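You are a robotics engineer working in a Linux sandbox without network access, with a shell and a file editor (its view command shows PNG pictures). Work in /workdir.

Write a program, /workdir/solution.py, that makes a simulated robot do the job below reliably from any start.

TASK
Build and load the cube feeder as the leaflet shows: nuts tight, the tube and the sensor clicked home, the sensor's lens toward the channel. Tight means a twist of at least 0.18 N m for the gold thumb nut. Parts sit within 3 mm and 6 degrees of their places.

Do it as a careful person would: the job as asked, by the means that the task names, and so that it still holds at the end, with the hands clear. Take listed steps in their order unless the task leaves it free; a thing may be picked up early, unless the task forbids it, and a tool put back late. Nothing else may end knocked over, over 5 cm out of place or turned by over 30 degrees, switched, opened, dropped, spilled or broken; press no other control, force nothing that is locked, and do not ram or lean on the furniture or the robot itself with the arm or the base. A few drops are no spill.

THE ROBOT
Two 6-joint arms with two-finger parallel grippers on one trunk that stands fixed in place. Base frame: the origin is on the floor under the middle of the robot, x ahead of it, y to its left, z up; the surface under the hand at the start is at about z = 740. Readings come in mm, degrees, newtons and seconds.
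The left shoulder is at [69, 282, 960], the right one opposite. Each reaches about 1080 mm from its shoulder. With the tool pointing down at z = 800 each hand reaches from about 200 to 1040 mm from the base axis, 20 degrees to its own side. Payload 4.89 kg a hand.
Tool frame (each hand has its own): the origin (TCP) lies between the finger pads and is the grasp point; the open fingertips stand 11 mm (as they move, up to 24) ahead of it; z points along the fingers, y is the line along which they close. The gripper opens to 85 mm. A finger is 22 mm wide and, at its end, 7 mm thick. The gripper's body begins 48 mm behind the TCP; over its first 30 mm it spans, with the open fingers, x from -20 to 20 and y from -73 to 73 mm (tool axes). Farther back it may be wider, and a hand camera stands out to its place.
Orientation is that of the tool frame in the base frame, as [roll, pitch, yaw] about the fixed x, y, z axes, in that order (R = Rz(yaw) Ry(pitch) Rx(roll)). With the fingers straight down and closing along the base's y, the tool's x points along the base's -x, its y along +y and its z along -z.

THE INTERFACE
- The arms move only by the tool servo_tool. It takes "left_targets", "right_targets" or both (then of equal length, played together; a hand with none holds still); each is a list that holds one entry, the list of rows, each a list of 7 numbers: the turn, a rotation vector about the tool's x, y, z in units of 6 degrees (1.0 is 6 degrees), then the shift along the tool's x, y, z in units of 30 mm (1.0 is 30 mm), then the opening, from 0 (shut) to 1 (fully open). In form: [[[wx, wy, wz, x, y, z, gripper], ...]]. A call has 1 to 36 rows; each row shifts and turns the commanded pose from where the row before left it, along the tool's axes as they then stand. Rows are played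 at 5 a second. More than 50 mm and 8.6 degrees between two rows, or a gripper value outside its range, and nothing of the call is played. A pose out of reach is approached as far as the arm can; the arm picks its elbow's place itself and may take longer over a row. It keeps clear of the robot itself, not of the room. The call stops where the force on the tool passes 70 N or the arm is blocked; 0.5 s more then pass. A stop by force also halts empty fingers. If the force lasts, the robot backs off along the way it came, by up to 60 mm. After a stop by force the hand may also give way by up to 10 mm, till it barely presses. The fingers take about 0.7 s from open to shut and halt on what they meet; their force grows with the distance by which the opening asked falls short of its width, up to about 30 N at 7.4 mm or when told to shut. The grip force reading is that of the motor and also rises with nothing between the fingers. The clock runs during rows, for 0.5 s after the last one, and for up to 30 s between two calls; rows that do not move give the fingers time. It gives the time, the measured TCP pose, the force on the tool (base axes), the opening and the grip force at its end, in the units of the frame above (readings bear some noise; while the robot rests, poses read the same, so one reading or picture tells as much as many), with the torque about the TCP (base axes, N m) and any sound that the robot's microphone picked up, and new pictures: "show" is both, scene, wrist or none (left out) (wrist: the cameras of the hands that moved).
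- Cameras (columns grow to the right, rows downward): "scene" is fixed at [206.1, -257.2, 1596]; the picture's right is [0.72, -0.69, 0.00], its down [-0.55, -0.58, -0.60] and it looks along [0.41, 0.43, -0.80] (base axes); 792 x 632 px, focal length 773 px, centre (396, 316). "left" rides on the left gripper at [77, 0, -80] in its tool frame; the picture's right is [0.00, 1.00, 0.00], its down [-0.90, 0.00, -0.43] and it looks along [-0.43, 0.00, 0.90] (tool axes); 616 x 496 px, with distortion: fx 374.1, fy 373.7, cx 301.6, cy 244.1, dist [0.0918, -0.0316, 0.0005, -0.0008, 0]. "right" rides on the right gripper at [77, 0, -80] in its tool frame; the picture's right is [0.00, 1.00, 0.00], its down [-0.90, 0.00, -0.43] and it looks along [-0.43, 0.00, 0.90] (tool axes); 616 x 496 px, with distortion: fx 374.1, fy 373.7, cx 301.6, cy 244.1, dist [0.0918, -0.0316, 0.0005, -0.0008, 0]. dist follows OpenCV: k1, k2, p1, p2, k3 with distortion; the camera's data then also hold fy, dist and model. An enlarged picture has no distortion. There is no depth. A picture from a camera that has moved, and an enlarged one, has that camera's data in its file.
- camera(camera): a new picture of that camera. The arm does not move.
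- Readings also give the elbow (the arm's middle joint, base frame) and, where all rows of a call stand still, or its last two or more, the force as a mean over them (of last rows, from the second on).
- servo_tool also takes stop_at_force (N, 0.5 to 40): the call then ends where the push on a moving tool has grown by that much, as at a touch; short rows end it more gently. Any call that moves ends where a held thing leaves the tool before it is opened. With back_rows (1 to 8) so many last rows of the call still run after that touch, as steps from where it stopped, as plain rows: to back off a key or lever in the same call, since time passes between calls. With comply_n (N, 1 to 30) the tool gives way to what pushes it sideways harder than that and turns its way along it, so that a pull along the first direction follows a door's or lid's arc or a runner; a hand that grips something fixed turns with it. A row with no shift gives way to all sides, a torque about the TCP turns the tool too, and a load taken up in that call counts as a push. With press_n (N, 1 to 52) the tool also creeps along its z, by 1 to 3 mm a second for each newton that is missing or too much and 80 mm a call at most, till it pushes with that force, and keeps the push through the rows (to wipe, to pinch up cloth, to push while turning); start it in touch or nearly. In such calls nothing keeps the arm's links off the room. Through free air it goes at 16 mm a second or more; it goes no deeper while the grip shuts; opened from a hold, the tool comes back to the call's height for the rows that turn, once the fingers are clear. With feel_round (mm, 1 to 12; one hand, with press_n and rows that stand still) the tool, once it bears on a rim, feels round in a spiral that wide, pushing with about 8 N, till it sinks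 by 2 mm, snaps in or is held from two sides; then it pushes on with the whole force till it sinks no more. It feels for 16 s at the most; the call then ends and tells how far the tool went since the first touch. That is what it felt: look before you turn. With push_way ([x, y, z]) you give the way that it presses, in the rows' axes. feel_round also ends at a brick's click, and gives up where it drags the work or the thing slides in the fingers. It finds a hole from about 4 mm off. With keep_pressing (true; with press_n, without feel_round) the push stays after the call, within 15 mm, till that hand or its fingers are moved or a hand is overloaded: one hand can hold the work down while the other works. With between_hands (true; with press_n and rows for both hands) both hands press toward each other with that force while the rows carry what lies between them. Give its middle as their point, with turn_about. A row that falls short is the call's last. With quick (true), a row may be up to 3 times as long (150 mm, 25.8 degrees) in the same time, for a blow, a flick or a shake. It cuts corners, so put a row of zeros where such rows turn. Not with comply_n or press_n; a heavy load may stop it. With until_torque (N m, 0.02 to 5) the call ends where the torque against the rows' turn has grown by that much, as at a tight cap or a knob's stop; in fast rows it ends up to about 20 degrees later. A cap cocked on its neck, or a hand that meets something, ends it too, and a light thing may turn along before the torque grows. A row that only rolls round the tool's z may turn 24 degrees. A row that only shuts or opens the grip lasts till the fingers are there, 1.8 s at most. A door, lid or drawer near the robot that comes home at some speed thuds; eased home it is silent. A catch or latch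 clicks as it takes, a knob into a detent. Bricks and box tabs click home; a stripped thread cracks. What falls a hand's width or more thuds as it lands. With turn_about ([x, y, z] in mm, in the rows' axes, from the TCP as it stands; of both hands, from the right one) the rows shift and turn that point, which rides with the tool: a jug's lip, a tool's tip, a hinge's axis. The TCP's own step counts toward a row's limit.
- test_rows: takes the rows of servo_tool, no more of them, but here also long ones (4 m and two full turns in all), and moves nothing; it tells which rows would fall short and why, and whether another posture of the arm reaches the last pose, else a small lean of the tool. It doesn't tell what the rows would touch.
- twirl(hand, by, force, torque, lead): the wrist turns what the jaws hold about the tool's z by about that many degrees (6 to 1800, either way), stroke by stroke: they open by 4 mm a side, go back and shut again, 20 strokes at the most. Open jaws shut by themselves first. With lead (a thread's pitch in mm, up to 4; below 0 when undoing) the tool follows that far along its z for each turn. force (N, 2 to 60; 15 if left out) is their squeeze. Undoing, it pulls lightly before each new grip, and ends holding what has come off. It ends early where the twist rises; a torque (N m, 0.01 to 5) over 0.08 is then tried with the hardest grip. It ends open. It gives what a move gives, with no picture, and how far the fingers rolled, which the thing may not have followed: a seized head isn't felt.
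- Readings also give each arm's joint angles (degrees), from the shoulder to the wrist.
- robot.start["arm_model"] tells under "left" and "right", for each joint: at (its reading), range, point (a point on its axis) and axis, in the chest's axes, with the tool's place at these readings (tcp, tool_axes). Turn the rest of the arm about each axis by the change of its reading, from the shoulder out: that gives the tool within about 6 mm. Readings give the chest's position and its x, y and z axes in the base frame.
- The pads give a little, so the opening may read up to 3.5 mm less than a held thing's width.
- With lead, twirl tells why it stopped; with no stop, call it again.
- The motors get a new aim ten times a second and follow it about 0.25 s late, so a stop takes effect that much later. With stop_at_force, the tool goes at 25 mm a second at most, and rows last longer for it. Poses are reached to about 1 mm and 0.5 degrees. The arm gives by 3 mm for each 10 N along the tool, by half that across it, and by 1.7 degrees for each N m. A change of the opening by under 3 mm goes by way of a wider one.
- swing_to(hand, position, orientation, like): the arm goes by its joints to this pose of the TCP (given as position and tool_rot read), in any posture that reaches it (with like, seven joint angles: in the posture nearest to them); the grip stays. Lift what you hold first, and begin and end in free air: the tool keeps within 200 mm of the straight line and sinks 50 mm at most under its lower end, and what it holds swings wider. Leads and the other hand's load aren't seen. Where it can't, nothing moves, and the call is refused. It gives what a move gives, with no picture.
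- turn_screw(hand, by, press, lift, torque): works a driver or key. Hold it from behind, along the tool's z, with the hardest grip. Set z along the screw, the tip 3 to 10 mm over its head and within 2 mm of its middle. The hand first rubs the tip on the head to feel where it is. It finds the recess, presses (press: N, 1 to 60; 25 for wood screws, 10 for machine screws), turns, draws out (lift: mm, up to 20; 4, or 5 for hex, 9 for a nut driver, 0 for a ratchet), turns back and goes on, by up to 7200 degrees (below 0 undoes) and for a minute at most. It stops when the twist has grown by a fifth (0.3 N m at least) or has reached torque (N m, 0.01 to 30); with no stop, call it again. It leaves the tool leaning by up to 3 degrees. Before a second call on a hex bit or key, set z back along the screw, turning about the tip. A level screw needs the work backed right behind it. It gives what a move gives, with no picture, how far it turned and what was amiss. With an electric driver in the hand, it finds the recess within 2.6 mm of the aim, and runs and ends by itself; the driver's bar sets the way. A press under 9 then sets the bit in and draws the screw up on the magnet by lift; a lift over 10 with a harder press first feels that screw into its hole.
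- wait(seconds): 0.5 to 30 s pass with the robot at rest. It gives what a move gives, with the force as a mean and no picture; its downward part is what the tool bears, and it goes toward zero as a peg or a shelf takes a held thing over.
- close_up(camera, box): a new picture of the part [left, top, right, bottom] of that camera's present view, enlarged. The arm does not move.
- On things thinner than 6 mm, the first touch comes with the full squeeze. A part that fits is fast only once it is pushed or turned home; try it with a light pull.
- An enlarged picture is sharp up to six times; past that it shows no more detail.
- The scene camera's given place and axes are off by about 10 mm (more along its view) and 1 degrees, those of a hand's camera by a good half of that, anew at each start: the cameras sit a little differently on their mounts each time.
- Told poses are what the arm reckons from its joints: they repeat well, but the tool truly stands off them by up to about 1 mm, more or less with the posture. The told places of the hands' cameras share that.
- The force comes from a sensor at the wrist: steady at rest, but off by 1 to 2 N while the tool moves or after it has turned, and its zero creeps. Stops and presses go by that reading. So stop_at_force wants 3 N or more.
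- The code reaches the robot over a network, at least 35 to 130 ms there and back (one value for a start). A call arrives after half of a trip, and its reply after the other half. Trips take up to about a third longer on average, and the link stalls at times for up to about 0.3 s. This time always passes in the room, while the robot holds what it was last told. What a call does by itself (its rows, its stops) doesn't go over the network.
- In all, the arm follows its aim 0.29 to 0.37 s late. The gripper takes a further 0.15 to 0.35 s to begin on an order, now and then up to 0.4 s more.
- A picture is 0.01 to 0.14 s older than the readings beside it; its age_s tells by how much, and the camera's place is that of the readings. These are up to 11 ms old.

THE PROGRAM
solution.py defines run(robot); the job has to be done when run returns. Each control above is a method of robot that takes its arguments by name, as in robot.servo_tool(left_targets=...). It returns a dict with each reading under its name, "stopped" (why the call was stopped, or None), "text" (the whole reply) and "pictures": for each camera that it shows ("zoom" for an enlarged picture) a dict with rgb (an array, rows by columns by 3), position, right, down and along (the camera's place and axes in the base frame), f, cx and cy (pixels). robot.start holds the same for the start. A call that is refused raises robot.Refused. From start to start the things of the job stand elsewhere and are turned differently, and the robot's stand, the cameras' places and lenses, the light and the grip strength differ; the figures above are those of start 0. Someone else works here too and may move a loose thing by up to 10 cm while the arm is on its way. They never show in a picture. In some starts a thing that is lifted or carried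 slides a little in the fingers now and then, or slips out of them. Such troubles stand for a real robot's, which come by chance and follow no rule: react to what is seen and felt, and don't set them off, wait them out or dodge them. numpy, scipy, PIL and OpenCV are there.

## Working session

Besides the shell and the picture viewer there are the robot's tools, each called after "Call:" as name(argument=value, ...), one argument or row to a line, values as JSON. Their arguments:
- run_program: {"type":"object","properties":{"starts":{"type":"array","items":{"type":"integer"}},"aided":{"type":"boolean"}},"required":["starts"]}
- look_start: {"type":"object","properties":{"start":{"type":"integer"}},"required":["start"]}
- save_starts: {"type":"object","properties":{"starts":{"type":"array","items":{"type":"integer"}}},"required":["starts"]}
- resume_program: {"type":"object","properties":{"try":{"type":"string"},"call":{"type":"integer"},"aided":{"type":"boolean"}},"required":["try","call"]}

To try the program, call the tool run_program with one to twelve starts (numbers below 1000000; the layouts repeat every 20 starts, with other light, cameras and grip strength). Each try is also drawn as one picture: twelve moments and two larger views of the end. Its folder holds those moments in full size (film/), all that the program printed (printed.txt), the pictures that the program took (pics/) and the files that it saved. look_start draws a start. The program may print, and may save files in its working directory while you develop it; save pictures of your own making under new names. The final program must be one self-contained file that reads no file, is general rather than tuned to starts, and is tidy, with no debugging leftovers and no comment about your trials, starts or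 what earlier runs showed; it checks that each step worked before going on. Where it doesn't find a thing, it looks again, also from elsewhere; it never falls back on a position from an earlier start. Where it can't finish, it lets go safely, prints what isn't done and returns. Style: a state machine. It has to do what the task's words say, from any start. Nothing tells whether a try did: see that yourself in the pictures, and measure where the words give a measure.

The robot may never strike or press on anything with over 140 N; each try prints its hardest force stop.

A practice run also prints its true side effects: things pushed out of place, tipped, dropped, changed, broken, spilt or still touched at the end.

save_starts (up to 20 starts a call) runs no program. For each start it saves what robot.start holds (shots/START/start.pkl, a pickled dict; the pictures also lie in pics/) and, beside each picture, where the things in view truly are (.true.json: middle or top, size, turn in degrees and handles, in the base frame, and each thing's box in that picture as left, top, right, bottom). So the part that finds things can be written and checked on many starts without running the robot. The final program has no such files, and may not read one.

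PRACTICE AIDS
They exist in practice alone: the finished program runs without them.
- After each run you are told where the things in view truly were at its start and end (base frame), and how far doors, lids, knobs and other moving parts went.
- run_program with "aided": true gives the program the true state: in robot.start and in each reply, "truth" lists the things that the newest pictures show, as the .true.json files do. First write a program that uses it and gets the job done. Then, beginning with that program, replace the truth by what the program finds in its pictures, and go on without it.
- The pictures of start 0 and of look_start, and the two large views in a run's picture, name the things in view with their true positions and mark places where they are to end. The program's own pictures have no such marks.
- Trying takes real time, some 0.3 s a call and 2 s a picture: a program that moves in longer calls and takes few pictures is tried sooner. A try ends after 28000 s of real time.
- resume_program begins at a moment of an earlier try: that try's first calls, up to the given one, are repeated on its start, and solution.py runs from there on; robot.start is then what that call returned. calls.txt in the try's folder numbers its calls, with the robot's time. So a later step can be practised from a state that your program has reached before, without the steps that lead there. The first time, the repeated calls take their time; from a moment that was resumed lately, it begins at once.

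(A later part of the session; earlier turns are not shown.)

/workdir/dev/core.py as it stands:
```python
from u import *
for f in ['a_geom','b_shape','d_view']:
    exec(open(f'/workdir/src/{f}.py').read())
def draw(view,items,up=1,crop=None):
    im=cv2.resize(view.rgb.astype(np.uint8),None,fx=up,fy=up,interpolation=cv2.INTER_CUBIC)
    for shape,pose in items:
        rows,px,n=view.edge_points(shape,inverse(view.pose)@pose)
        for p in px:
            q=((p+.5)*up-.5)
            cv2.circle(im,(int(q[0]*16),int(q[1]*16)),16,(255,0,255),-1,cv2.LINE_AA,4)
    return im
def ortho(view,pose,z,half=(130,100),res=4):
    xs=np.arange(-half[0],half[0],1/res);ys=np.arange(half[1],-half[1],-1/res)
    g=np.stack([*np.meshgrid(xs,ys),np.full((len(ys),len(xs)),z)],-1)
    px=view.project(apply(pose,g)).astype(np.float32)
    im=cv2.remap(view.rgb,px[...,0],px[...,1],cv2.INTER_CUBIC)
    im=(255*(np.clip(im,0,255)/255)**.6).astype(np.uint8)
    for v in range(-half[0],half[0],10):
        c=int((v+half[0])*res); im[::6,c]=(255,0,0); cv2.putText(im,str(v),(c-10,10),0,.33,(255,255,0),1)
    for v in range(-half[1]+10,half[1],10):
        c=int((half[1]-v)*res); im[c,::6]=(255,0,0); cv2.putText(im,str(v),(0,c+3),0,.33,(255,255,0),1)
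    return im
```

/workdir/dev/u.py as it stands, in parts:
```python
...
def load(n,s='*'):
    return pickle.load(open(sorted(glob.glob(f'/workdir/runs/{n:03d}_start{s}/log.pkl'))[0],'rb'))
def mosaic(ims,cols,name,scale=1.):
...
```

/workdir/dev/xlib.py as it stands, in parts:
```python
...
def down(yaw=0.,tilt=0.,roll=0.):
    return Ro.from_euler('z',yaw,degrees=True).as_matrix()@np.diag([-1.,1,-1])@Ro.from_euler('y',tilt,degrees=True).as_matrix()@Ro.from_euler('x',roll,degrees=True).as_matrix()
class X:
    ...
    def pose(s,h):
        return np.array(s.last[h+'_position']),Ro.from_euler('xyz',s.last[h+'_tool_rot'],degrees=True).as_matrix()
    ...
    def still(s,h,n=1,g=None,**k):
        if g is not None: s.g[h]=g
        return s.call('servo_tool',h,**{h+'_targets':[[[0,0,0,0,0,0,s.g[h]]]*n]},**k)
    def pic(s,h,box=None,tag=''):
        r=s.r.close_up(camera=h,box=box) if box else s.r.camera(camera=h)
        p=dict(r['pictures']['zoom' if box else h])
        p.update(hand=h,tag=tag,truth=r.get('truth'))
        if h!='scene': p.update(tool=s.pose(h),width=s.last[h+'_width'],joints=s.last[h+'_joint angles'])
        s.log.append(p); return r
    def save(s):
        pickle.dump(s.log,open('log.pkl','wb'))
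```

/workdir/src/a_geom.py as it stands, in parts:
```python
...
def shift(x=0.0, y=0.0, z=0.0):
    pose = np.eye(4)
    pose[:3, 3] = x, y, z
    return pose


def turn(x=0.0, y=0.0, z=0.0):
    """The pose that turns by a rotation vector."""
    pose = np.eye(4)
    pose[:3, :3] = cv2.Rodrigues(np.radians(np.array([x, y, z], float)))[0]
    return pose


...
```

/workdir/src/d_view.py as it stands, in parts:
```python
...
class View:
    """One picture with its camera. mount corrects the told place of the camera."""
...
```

View /workdir/pics/a.png

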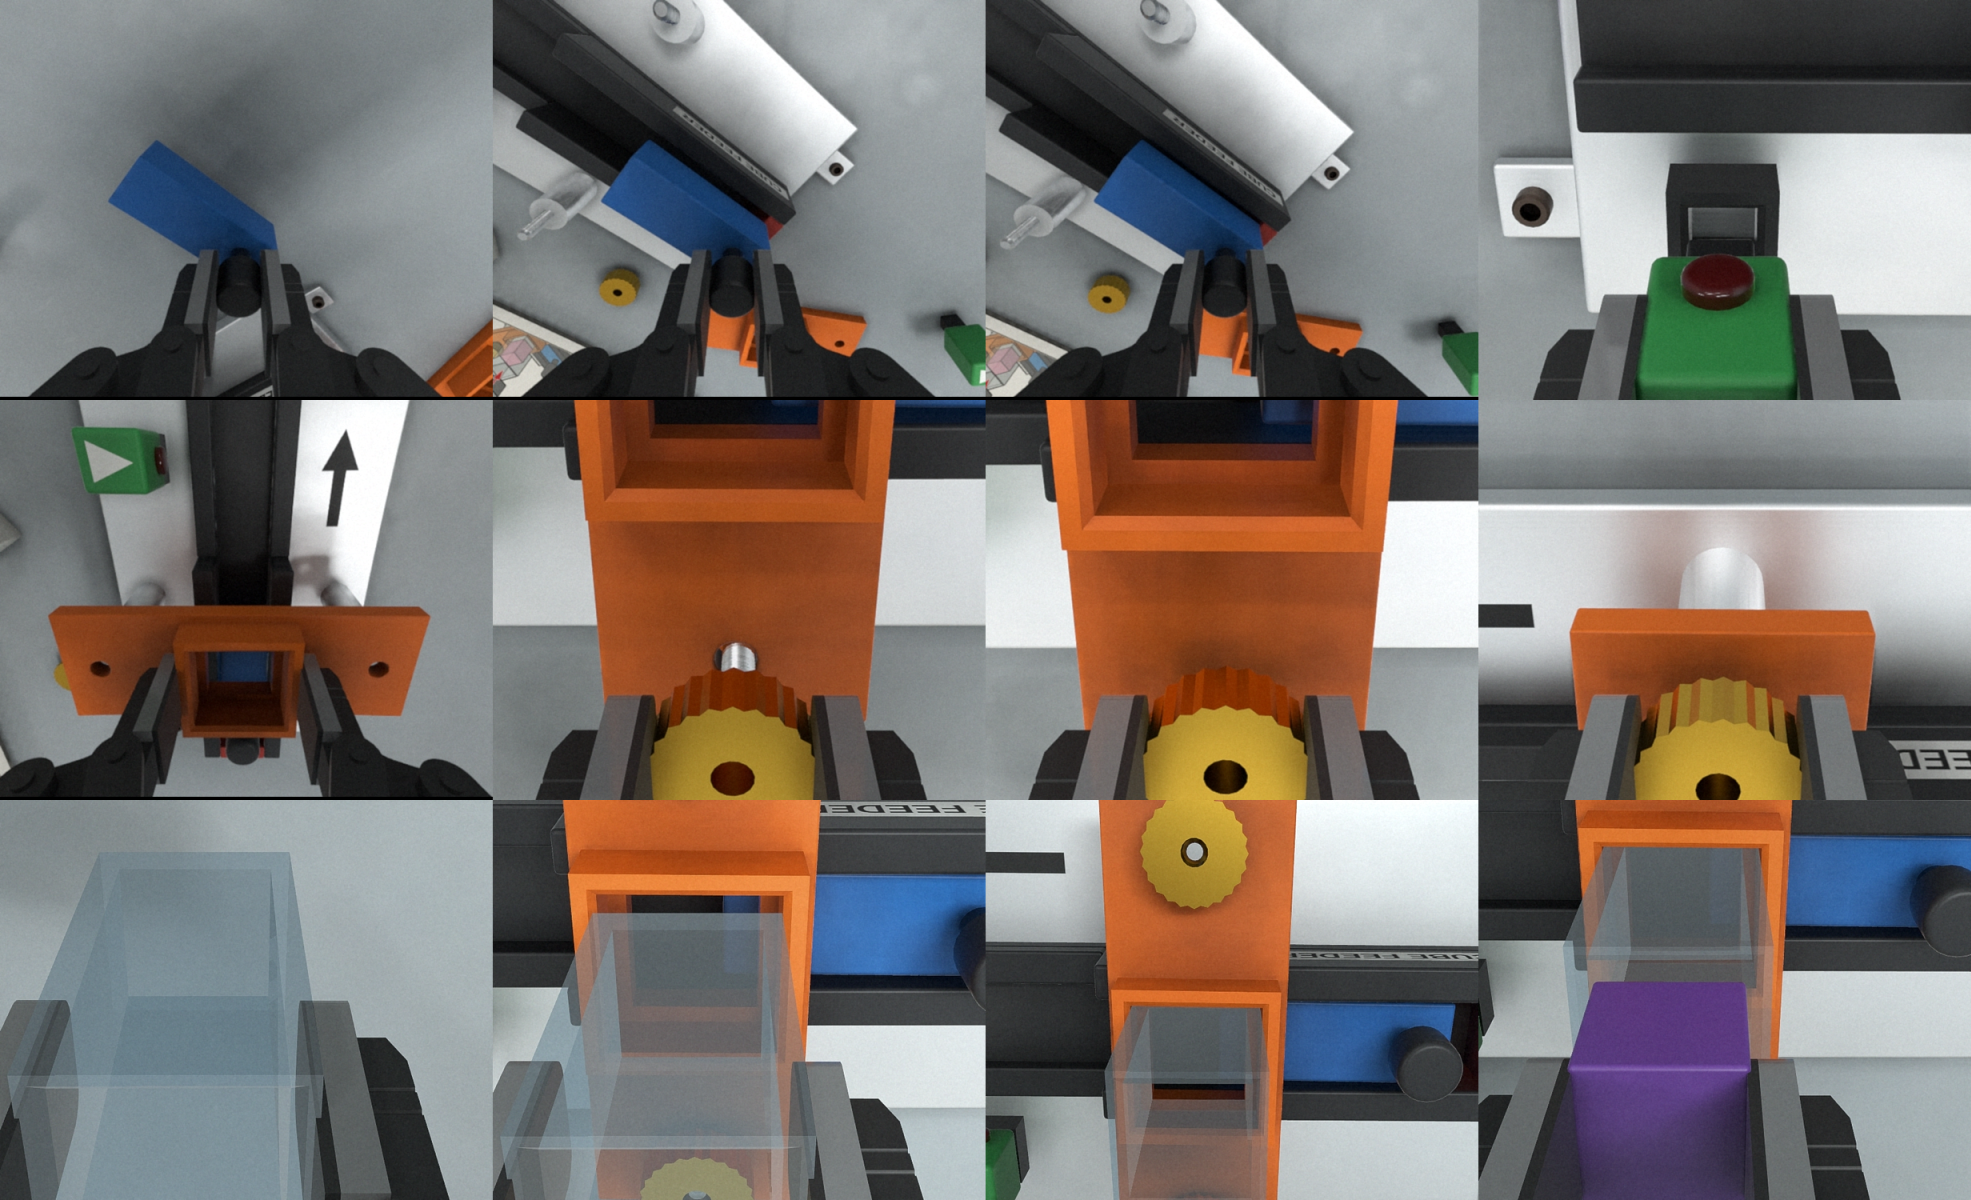

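View /workdir/pics/b.png

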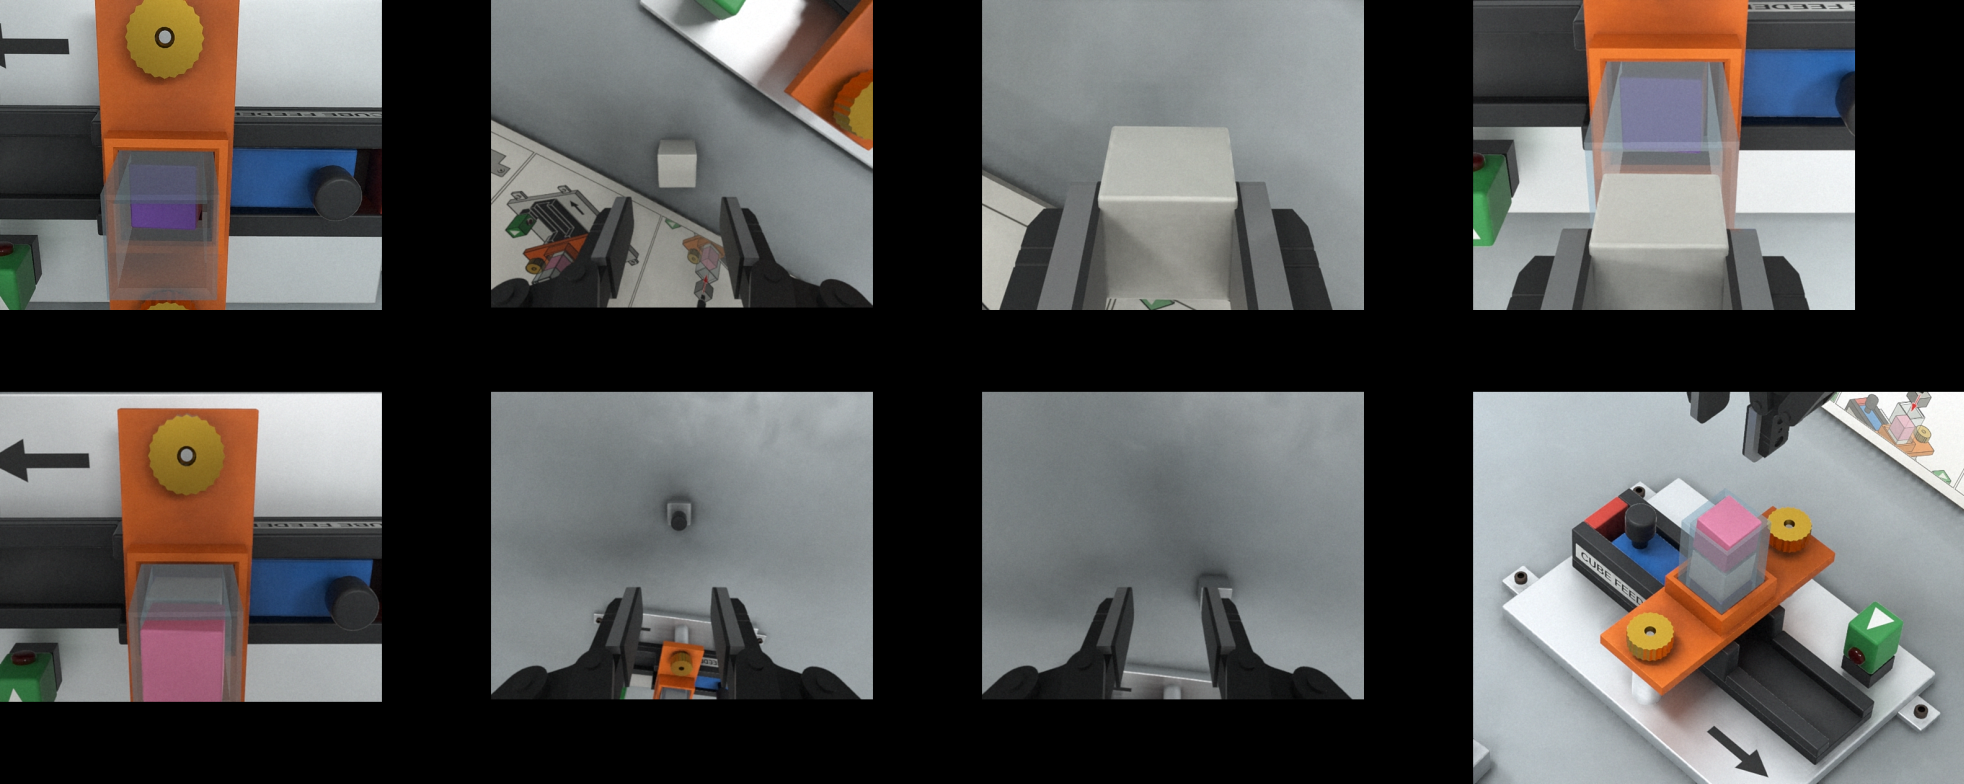

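```bash
cd /workdir; cat > dev/e4.py <<'EOF'
def run(robot):
    import io,contextlib
    x=X(robot); h='left'
    quiet=lambda: contextlib.redirect_stdout(io.StringIO())
    meas=x.pose
    cmd={h:meas(h)}
    def go(p,R=None,tag='',**k):
        x.pose=lambda h:cmd[h]
        R=cmd[h][1] if R is None else R
        with quiet(): x.go(h,p,R,**k)
        cmd[h]=(np.array(p,float),R); x.pose=meas
        q,Q=meas(h)
        e=q-p; er=np.degrees(Ro.from_matrix(Q@R.T).as_rotvec())
        print(tag,np.round(p,1),'err',np.round(e,2),np.round(er,2),x.last[h+'_force'])
        return q,Q
    for P,yaw in(([600,200,900],0),([700,160,880],60),([750,100,880],-40),([550,300,880],0)):
        P=np.array(P,float);R=down(yaw)
        go(P+[0,0,30],R,'far',hold=1)
        q,Q=go(P,R,'down',step=8,hold=1)
        for i in range(3):
            q,Q=go(cmd[h][0]+(P-q),R@Q.T@cmd[h][1],'fix',hold=1); print('      off',np.round(q-P,2),np.round(np.degrees(Ro.from_matrix(Q@R.T).as_rotvec()),2))
        for i in range(3):
            q,Q=go(cmd[h][0]-[0,0,4],None,'guard',step=2,stop_at_force=5); print('      off',np.round(q-P,2),np.round(np.degrees(Ro.from_matrix(Q@R.T).as_rotvec()),2))
    with quiet():
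        def look(h,C,yaw,tilt,d,half,tag):
            R=down(yaw,tilt)
            al=R@np.array([-.43,0,.903])
            p=np.array(C)-al*d-R@np.array([77,0,-80.])
            x.go(h,p,R,hold=2)
            w=half/d*374
            x.pic(h,[int(302-w*1.24),int(244-w),int(302+w*1.24),int(244+w)] if half else None,tag)
        look(h,[950,137,850],0,-10,450,0,'leaflet')
        look(h,[950,137,850],-45,0,450,0,'leaflet')
        look(h,[905,-15,785],0,-25,300,45,'above')
        x.go(h,[560,100,950],down(),hold=2)
        for g in(1,.6,.3,0):
            x.still(h,2,g=g); x.pic(h,tag='pads'); x.pic(h,[150,250,454,495],'padsz')
        look('right',[560,100,1060],90,-50,450,0,'grip')
        for yaw in(0,90):
            for g in(1,.5,.25):
                x.go(h,[560,100,950],down(yaw),g=g,hold=6); x.pic('right',[110,90,490,396],'grip'); x.log[-1]['other']=(x.pose(h),x.last['left_width'])
        x.go(h,[560,350,1000],down())
        h='right'
        x.go(h,[500,-200,950],down(),hold=2)
        for g in(1,.6,.3,0):
            x.still(h,2,g=g); x.pic(h,tag='pads'); x.pic(h,[120,250,424,495],'padsz')
    x.save()
EOF
cat dev/xlib.py dev/e4.py > solution.py
```

```text
(no output)
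```

Call:
run_program(
  starts=[0],
  aided=true,
)

```text
start 0: the program ran to its end; ended at 92 s after 79 calls; force stops 0; side effects: none; picture: runs/006_start0/film.png
truly, at the start (base frame, mm): blue pusher middle [532.0, 277.0, 765.0], turned -168.0 degrees; orange bridge middle [774.0, 337.0, 751.0], turned 29.0 degrees; purple cube middle [716.0, -4.0, 752.0], turned -70.0 degrees; white cube middle [839.0, 123.0, 752.0], turned 33.0 degrees; pink cube middle [673.0, -59.0, 752.0], turned 73.0 degrees; steel weight middle [470.0, 130.0, 762.0], turned 9.0 degrees; gold thumb nut middle [807.0, 219.0, 747.0], turned -107.0 degrees; gold thumb nut middle [500.0, 17.0, 747.0], turned 39.0 degrees; magazine tube middle [638.0, -249.0, 771.0], turned 133.0 degrees; green sensor middle [679.0, 438.0, 762.0], turned -127.0 degrees; sensor stand middle [665.0, 505.0, 748.0], turned -90.0 degrees
truly, at the end (base frame, mm): blue pusher middle [532.0, 277.0, 765.0], turned -168.0 degrees; orange bridge middle [774.0, 337.0, 751.0], turned 29.0 degrees; purple cube middle [716.0, -4.0, 752.0], turned -70.0 degrees; white cube middle [839.0, 123.0, 752.0], turned 33.0 degrees; pink cube middle [673.0, -59.0, 752.0], turned 73.0 degrees; steel weight middle [470.0, 130.0, 762.0], turned 9.0 degrees; gold thumb nut middle [807.0, 219.0, 747.0], turned -107.0 degrees; gold thumb nut middle [500.0, 17.0, 747.0], turned 39.0 degrees; magazine tube middle [638.0, -249.0, 771.0], turned 133.0 degrees; green sensor middle [679.0, 438.0, 762.0], turned -127.0 degrees; sensor stand middle [665.0, 505.0, 748.0], turned -90.0 degrees
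[0.11 0.4  0.1 ] [2.3, -0.6, 1.5]
      off [ 0.   0.1 -0.1] [-0.11  0.41  0.3 ]
fix [700.1 159.9 880.3] err [-0.2  0.2 -0.4] [-0.  -0.  -0.1] [2.2, -0.2, 1.6]
      off [-0.1  0.1 -0.1] [-0.11 -0.4  -0.2 ]
fix [700.2 159.8 880.4] err [-0.3  0.2 -0.5] [0.27 0.07 0.2 ] [2.4, -0.4, 1.3]
      off [-0.1  0.  -0.1] [0.27 0.07 0.3 ]
guard [700.2 159.8 876.4] err [-0.5  0.1 -0.4] [ 0.22 -0.01  0.2 ] [-0.2, -0.1, 0.0]
      off [-0.3 -0.1 -4. ] [ 0.22 -0.01  0.3 ]
guard [700.2 159.8 872.4] err [-0.2 -0.1 -0.2] [ 0.22 -0.01  0.2 ] [0.4, -0.1, -0.3]
      off [ 0.  -0.3 -7.8] [ 0.22 -0.01  0.3 ]
guard [700.2 159.8 868.4] err [-0.4 -0.1 -0.1] [0.27 0.07 0.2 ] [-0.4, 0.1, 0.4]
      off [ -0.2  -0.3 -11.7] [0.27 0.07 0.3 ]
far [750. 100. 910.] err [-0.6  0.2 -0.8] [-0.08  0.06 -0.1 ] [-4.0, 1.5, -2.6]
down [750. 100. 880.] err [-0.7  0.2  0.3] [ 0. -0. -0.] [-4.3, 1.5, -2.6]
fix [750.7  99.8 879.7] err [-0.7 -0.3 -0.5] [ 0. -0. -0.] [-4.5, 1.2, -2.2]
      off [ 0.  -0.5 -0.8] [ 0. -0. -0.]
fix [750.7 100.3 880.5] err [ 0.   0.  -0.4] [ 0. -0. -0.] [-4.6, 1.6, -2.4]
      off [0.7 0.3 0.1] [ 0. -0. -0.]
fix [750.  100.  880.4] err [-0.8  0.1  0. ] [ 0. -0. -0.] [-4.3, 1.3, -2.5]
      off [-0.8  0.1  0.4] [ 0. -0. -0.]
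guard [750.  100.  876.4] err [-0.9  0.2  0.1] [-0.08  0.06 -0.  ] [0.0, 0.1, 0.2]
      off [-0.9  0.2 -3.5] [-0.08  0.06 -0.  ]
guard [750.  100.  872.4] err [-0.8  0.   0.1] [-0.08  0.06 -0.  ] [-0.1, 0.0, 0.0]
      off [-0.8  0.  -7.5] [-0.08  0.06 -0.  ]
guard [750.  100.  868.4] err [-0.7  0.   0.2] [ 0. -0. -0.] [0.2, 0.4, -0.1]
      off [ -0.7   0.  -11.4] [ 0. -0. -0.]
far [550. 300. 910.] err [-0.8  0.2 -0.3] [-0.   0.2  0.1] [1.5, -0.7, 1.1]
down [550. 300. 880.] err [ 0.  -0.1 -0.2] [-0.   0.2  0.1] [1.5, -0.6, 1.3]
fix [550.  300.1 880.2] err [ 0.  -0.1 -0.3] [-0.   0.4  0.2] [1.6, -0.5, 1.3]
      off [ 0.   0.  -0.1] [-0.   0.2  0.1]
fix [550.  300.1 880.3] err [ 0.1 -0.1 -0.3] [-0.   0.  -0.2] [1.8, -0.7, 1.2]
      off [0.1 0.  0. ] [-0.  -0.4 -0.4]
fix [549.9 300.1 880.3] err [ 0.2  0.  -0.3] [-0.3 -0.   0. ] [1.9, -0.9, 1.0]
      off [0.1 0.1 0. ] [-0.3 -0.   0.2]
guard [549.9 300.1 876.3] err [-0.5  0.9 -0. ] [-0.3 -0.  -0.1] [0.1, 0.1, 0.5]
      off [-0.6  1.  -3.7] [-0.3 -0.   0.1]
guard [549.9 300.1 872.3] err [-0.5  0.7  0.1] [-0.3 -0.  -0.1] [0.0, 0.1, 0.0]
      off [-0.6  0.8 -7.6] [-0.3 -0.   0.1]
guard [549.9 300.1 868.3] err [0.1 0.1 0.3] [-0.3 -0.  -0.1] [-0.2, 0.1, 0.1]
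      off [  0.    0.2 -11.4] [-0.3 -0.   0.1]
```

```bash
cd /workdir; head -30 runs/006*/printed.txt; cd dev; cat > m3.py <<'EOF'
from pfit import *
L=load(6); par,mounts=pickle.load(open('m1.pkl','rb'))
G=[p for p in L if 'other' in p]
ims=[]
for i in (0,3,4,5):
    p=G[i]; v=View(p,mounts['right']); (t,R),w=p['other']
    T=shift(*t)@turn(x=90)@shift(0,110,0)
    ims.append(ortho(v,T,0,(130,140),2.6) if i==0 else ortho(v,T,0,(80,140),2.6)); print(w)
Image.fromarray(np.hstack(ims)).save('../pics/a.png')
mosaic([L[i]['rgb'] for i in(0,1,2,3,4,8)],3,'b')
EOF
python3 m3.py
```

```text
far [600. 200. 930.] err [-0.2 -0.1 -0.4] [-0.  0. -0.] [-0.5, 0.2, 0.0]
down [600. 200. 900.] err [-0.3  0.1 -0.3] [-0.  -0.1 -0. ] [0.0, 0.3, -0.2]
fix [600.3 199.9 900.3] err [-0.6  0.2 -0.5] [-0.  -0.2 -0. ] [-0.5, 0.0, -0.3]
      off [-0.3  0.1 -0.2] [-0.  -0.1 -0. ]
fix [600.6 199.8 900.5] err [-1.   0.1  0.3] [-0.  -0.3 -0. ] [0.1, 0.0, -0.1]
      off [-0.4 -0.1  0.8] [-0.  -0.1 -0. ]
fix [601.  199.9 899.7] err [-0.2  0.3  0.2] [-0.  -0.4 -0. ] [-0.6, 0.0, 0.0]
      off [ 0.8  0.2 -0.1] [-0.  -0.1 -0. ]
guard [601.  199.9 895.7] err [-0.3  0.   0.1] [-0.   0.2 -0. ] [0.3, 0.2, 0.2]
      off [ 0.7 -0.1 -4.2] [0.  0.5 0. ]
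guard [601.  199.9 891.7] err [-0.4  0.2  0.5] [-0.   0.2 -0. ] [0.2, 0.0, 0.0]
      off [ 0.6  0.1 -7.8] [0.  0.5 0. ]
guard [601.  199.9 887.7] err [-0.1  0.  -0.1] [-0.   0.2 -0. ] [0.2, 0.3, -0.6]
      off [  0.9  -0.1 -12.4] [0.  0.5 0. ]
far [700. 160. 910.] err [-0.1 -0.1 -0.5] [ 0.27  0.07 -0.2 ] [2.2, -0.6, 1.4]
down [700. 160. 880.] err [-0.1  0.  -0.2] [ 0.22 -0.01 -0.2 ] [2.6, -0.7, 1.8]
fix [700.1 160.  880.2] err [-0.1  0.1 -0.3] [0.11 0.4  0.1 ] [2.3, -0.6, 1.5]
      off [ 0.   0.1 -0.1] [-0.11  0.41  0.3 ]
fix [700.1 159.9 880.3] err [-0.2  0.2 -0.4] [-0.  -0.  -0.1] [2.2, -0.2, 1.6]
      off [-0.1  0.1 -0.1] [-0.11 -0.4  -0.2 ]
fix [700.2 159.8 880.4] err [-0.3  0.2 -0.5] [0.27 0.07 0.2 ] [2.4, -0.4, 1.3]
      off [-0.1  0.  -0.1] [0.27 0.07 0.3 ]
guard [700.2 159.8 876.4] err [-0.5  0.1 -0.4] [ 0.22 -0.01  0.2 ] [-0.2, -0.1, 0.0]
      off [-0.3 -0.1 -4. ] [ 0.22 -0.01  0.3 ]
guard [700.2 159.8 872.4] err [-0.2 -0.1 -0.2] [ 0.22 -0.01  0.2 ] [0.4, -0.1, -0.3]
      off [ 0.  -0.3 -7.8] [ 0.22 -0.01  0.3 ]
guard [700.2 159.8 868.4] err [-0.4 -0.1 -0.1] [0.27 0.07 0.2 ] [-0.4, 0.1, 0.4]
      off [ -0.2  -0.3 -11.7] [0.27 0.07 0.3 ]
far [750. 100. 910.] err [-0.6  0.2 -0.8] [-0.08  0.06 -0.1 ] [-4.0, 1.5, -2.6]
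down [750. 100. 880.] err [-0.7  0.2  0.3] [ 0. -0. -0.] [-4.3, 1.5, -2.6]
85.2
85.2
42.4
21.6
```

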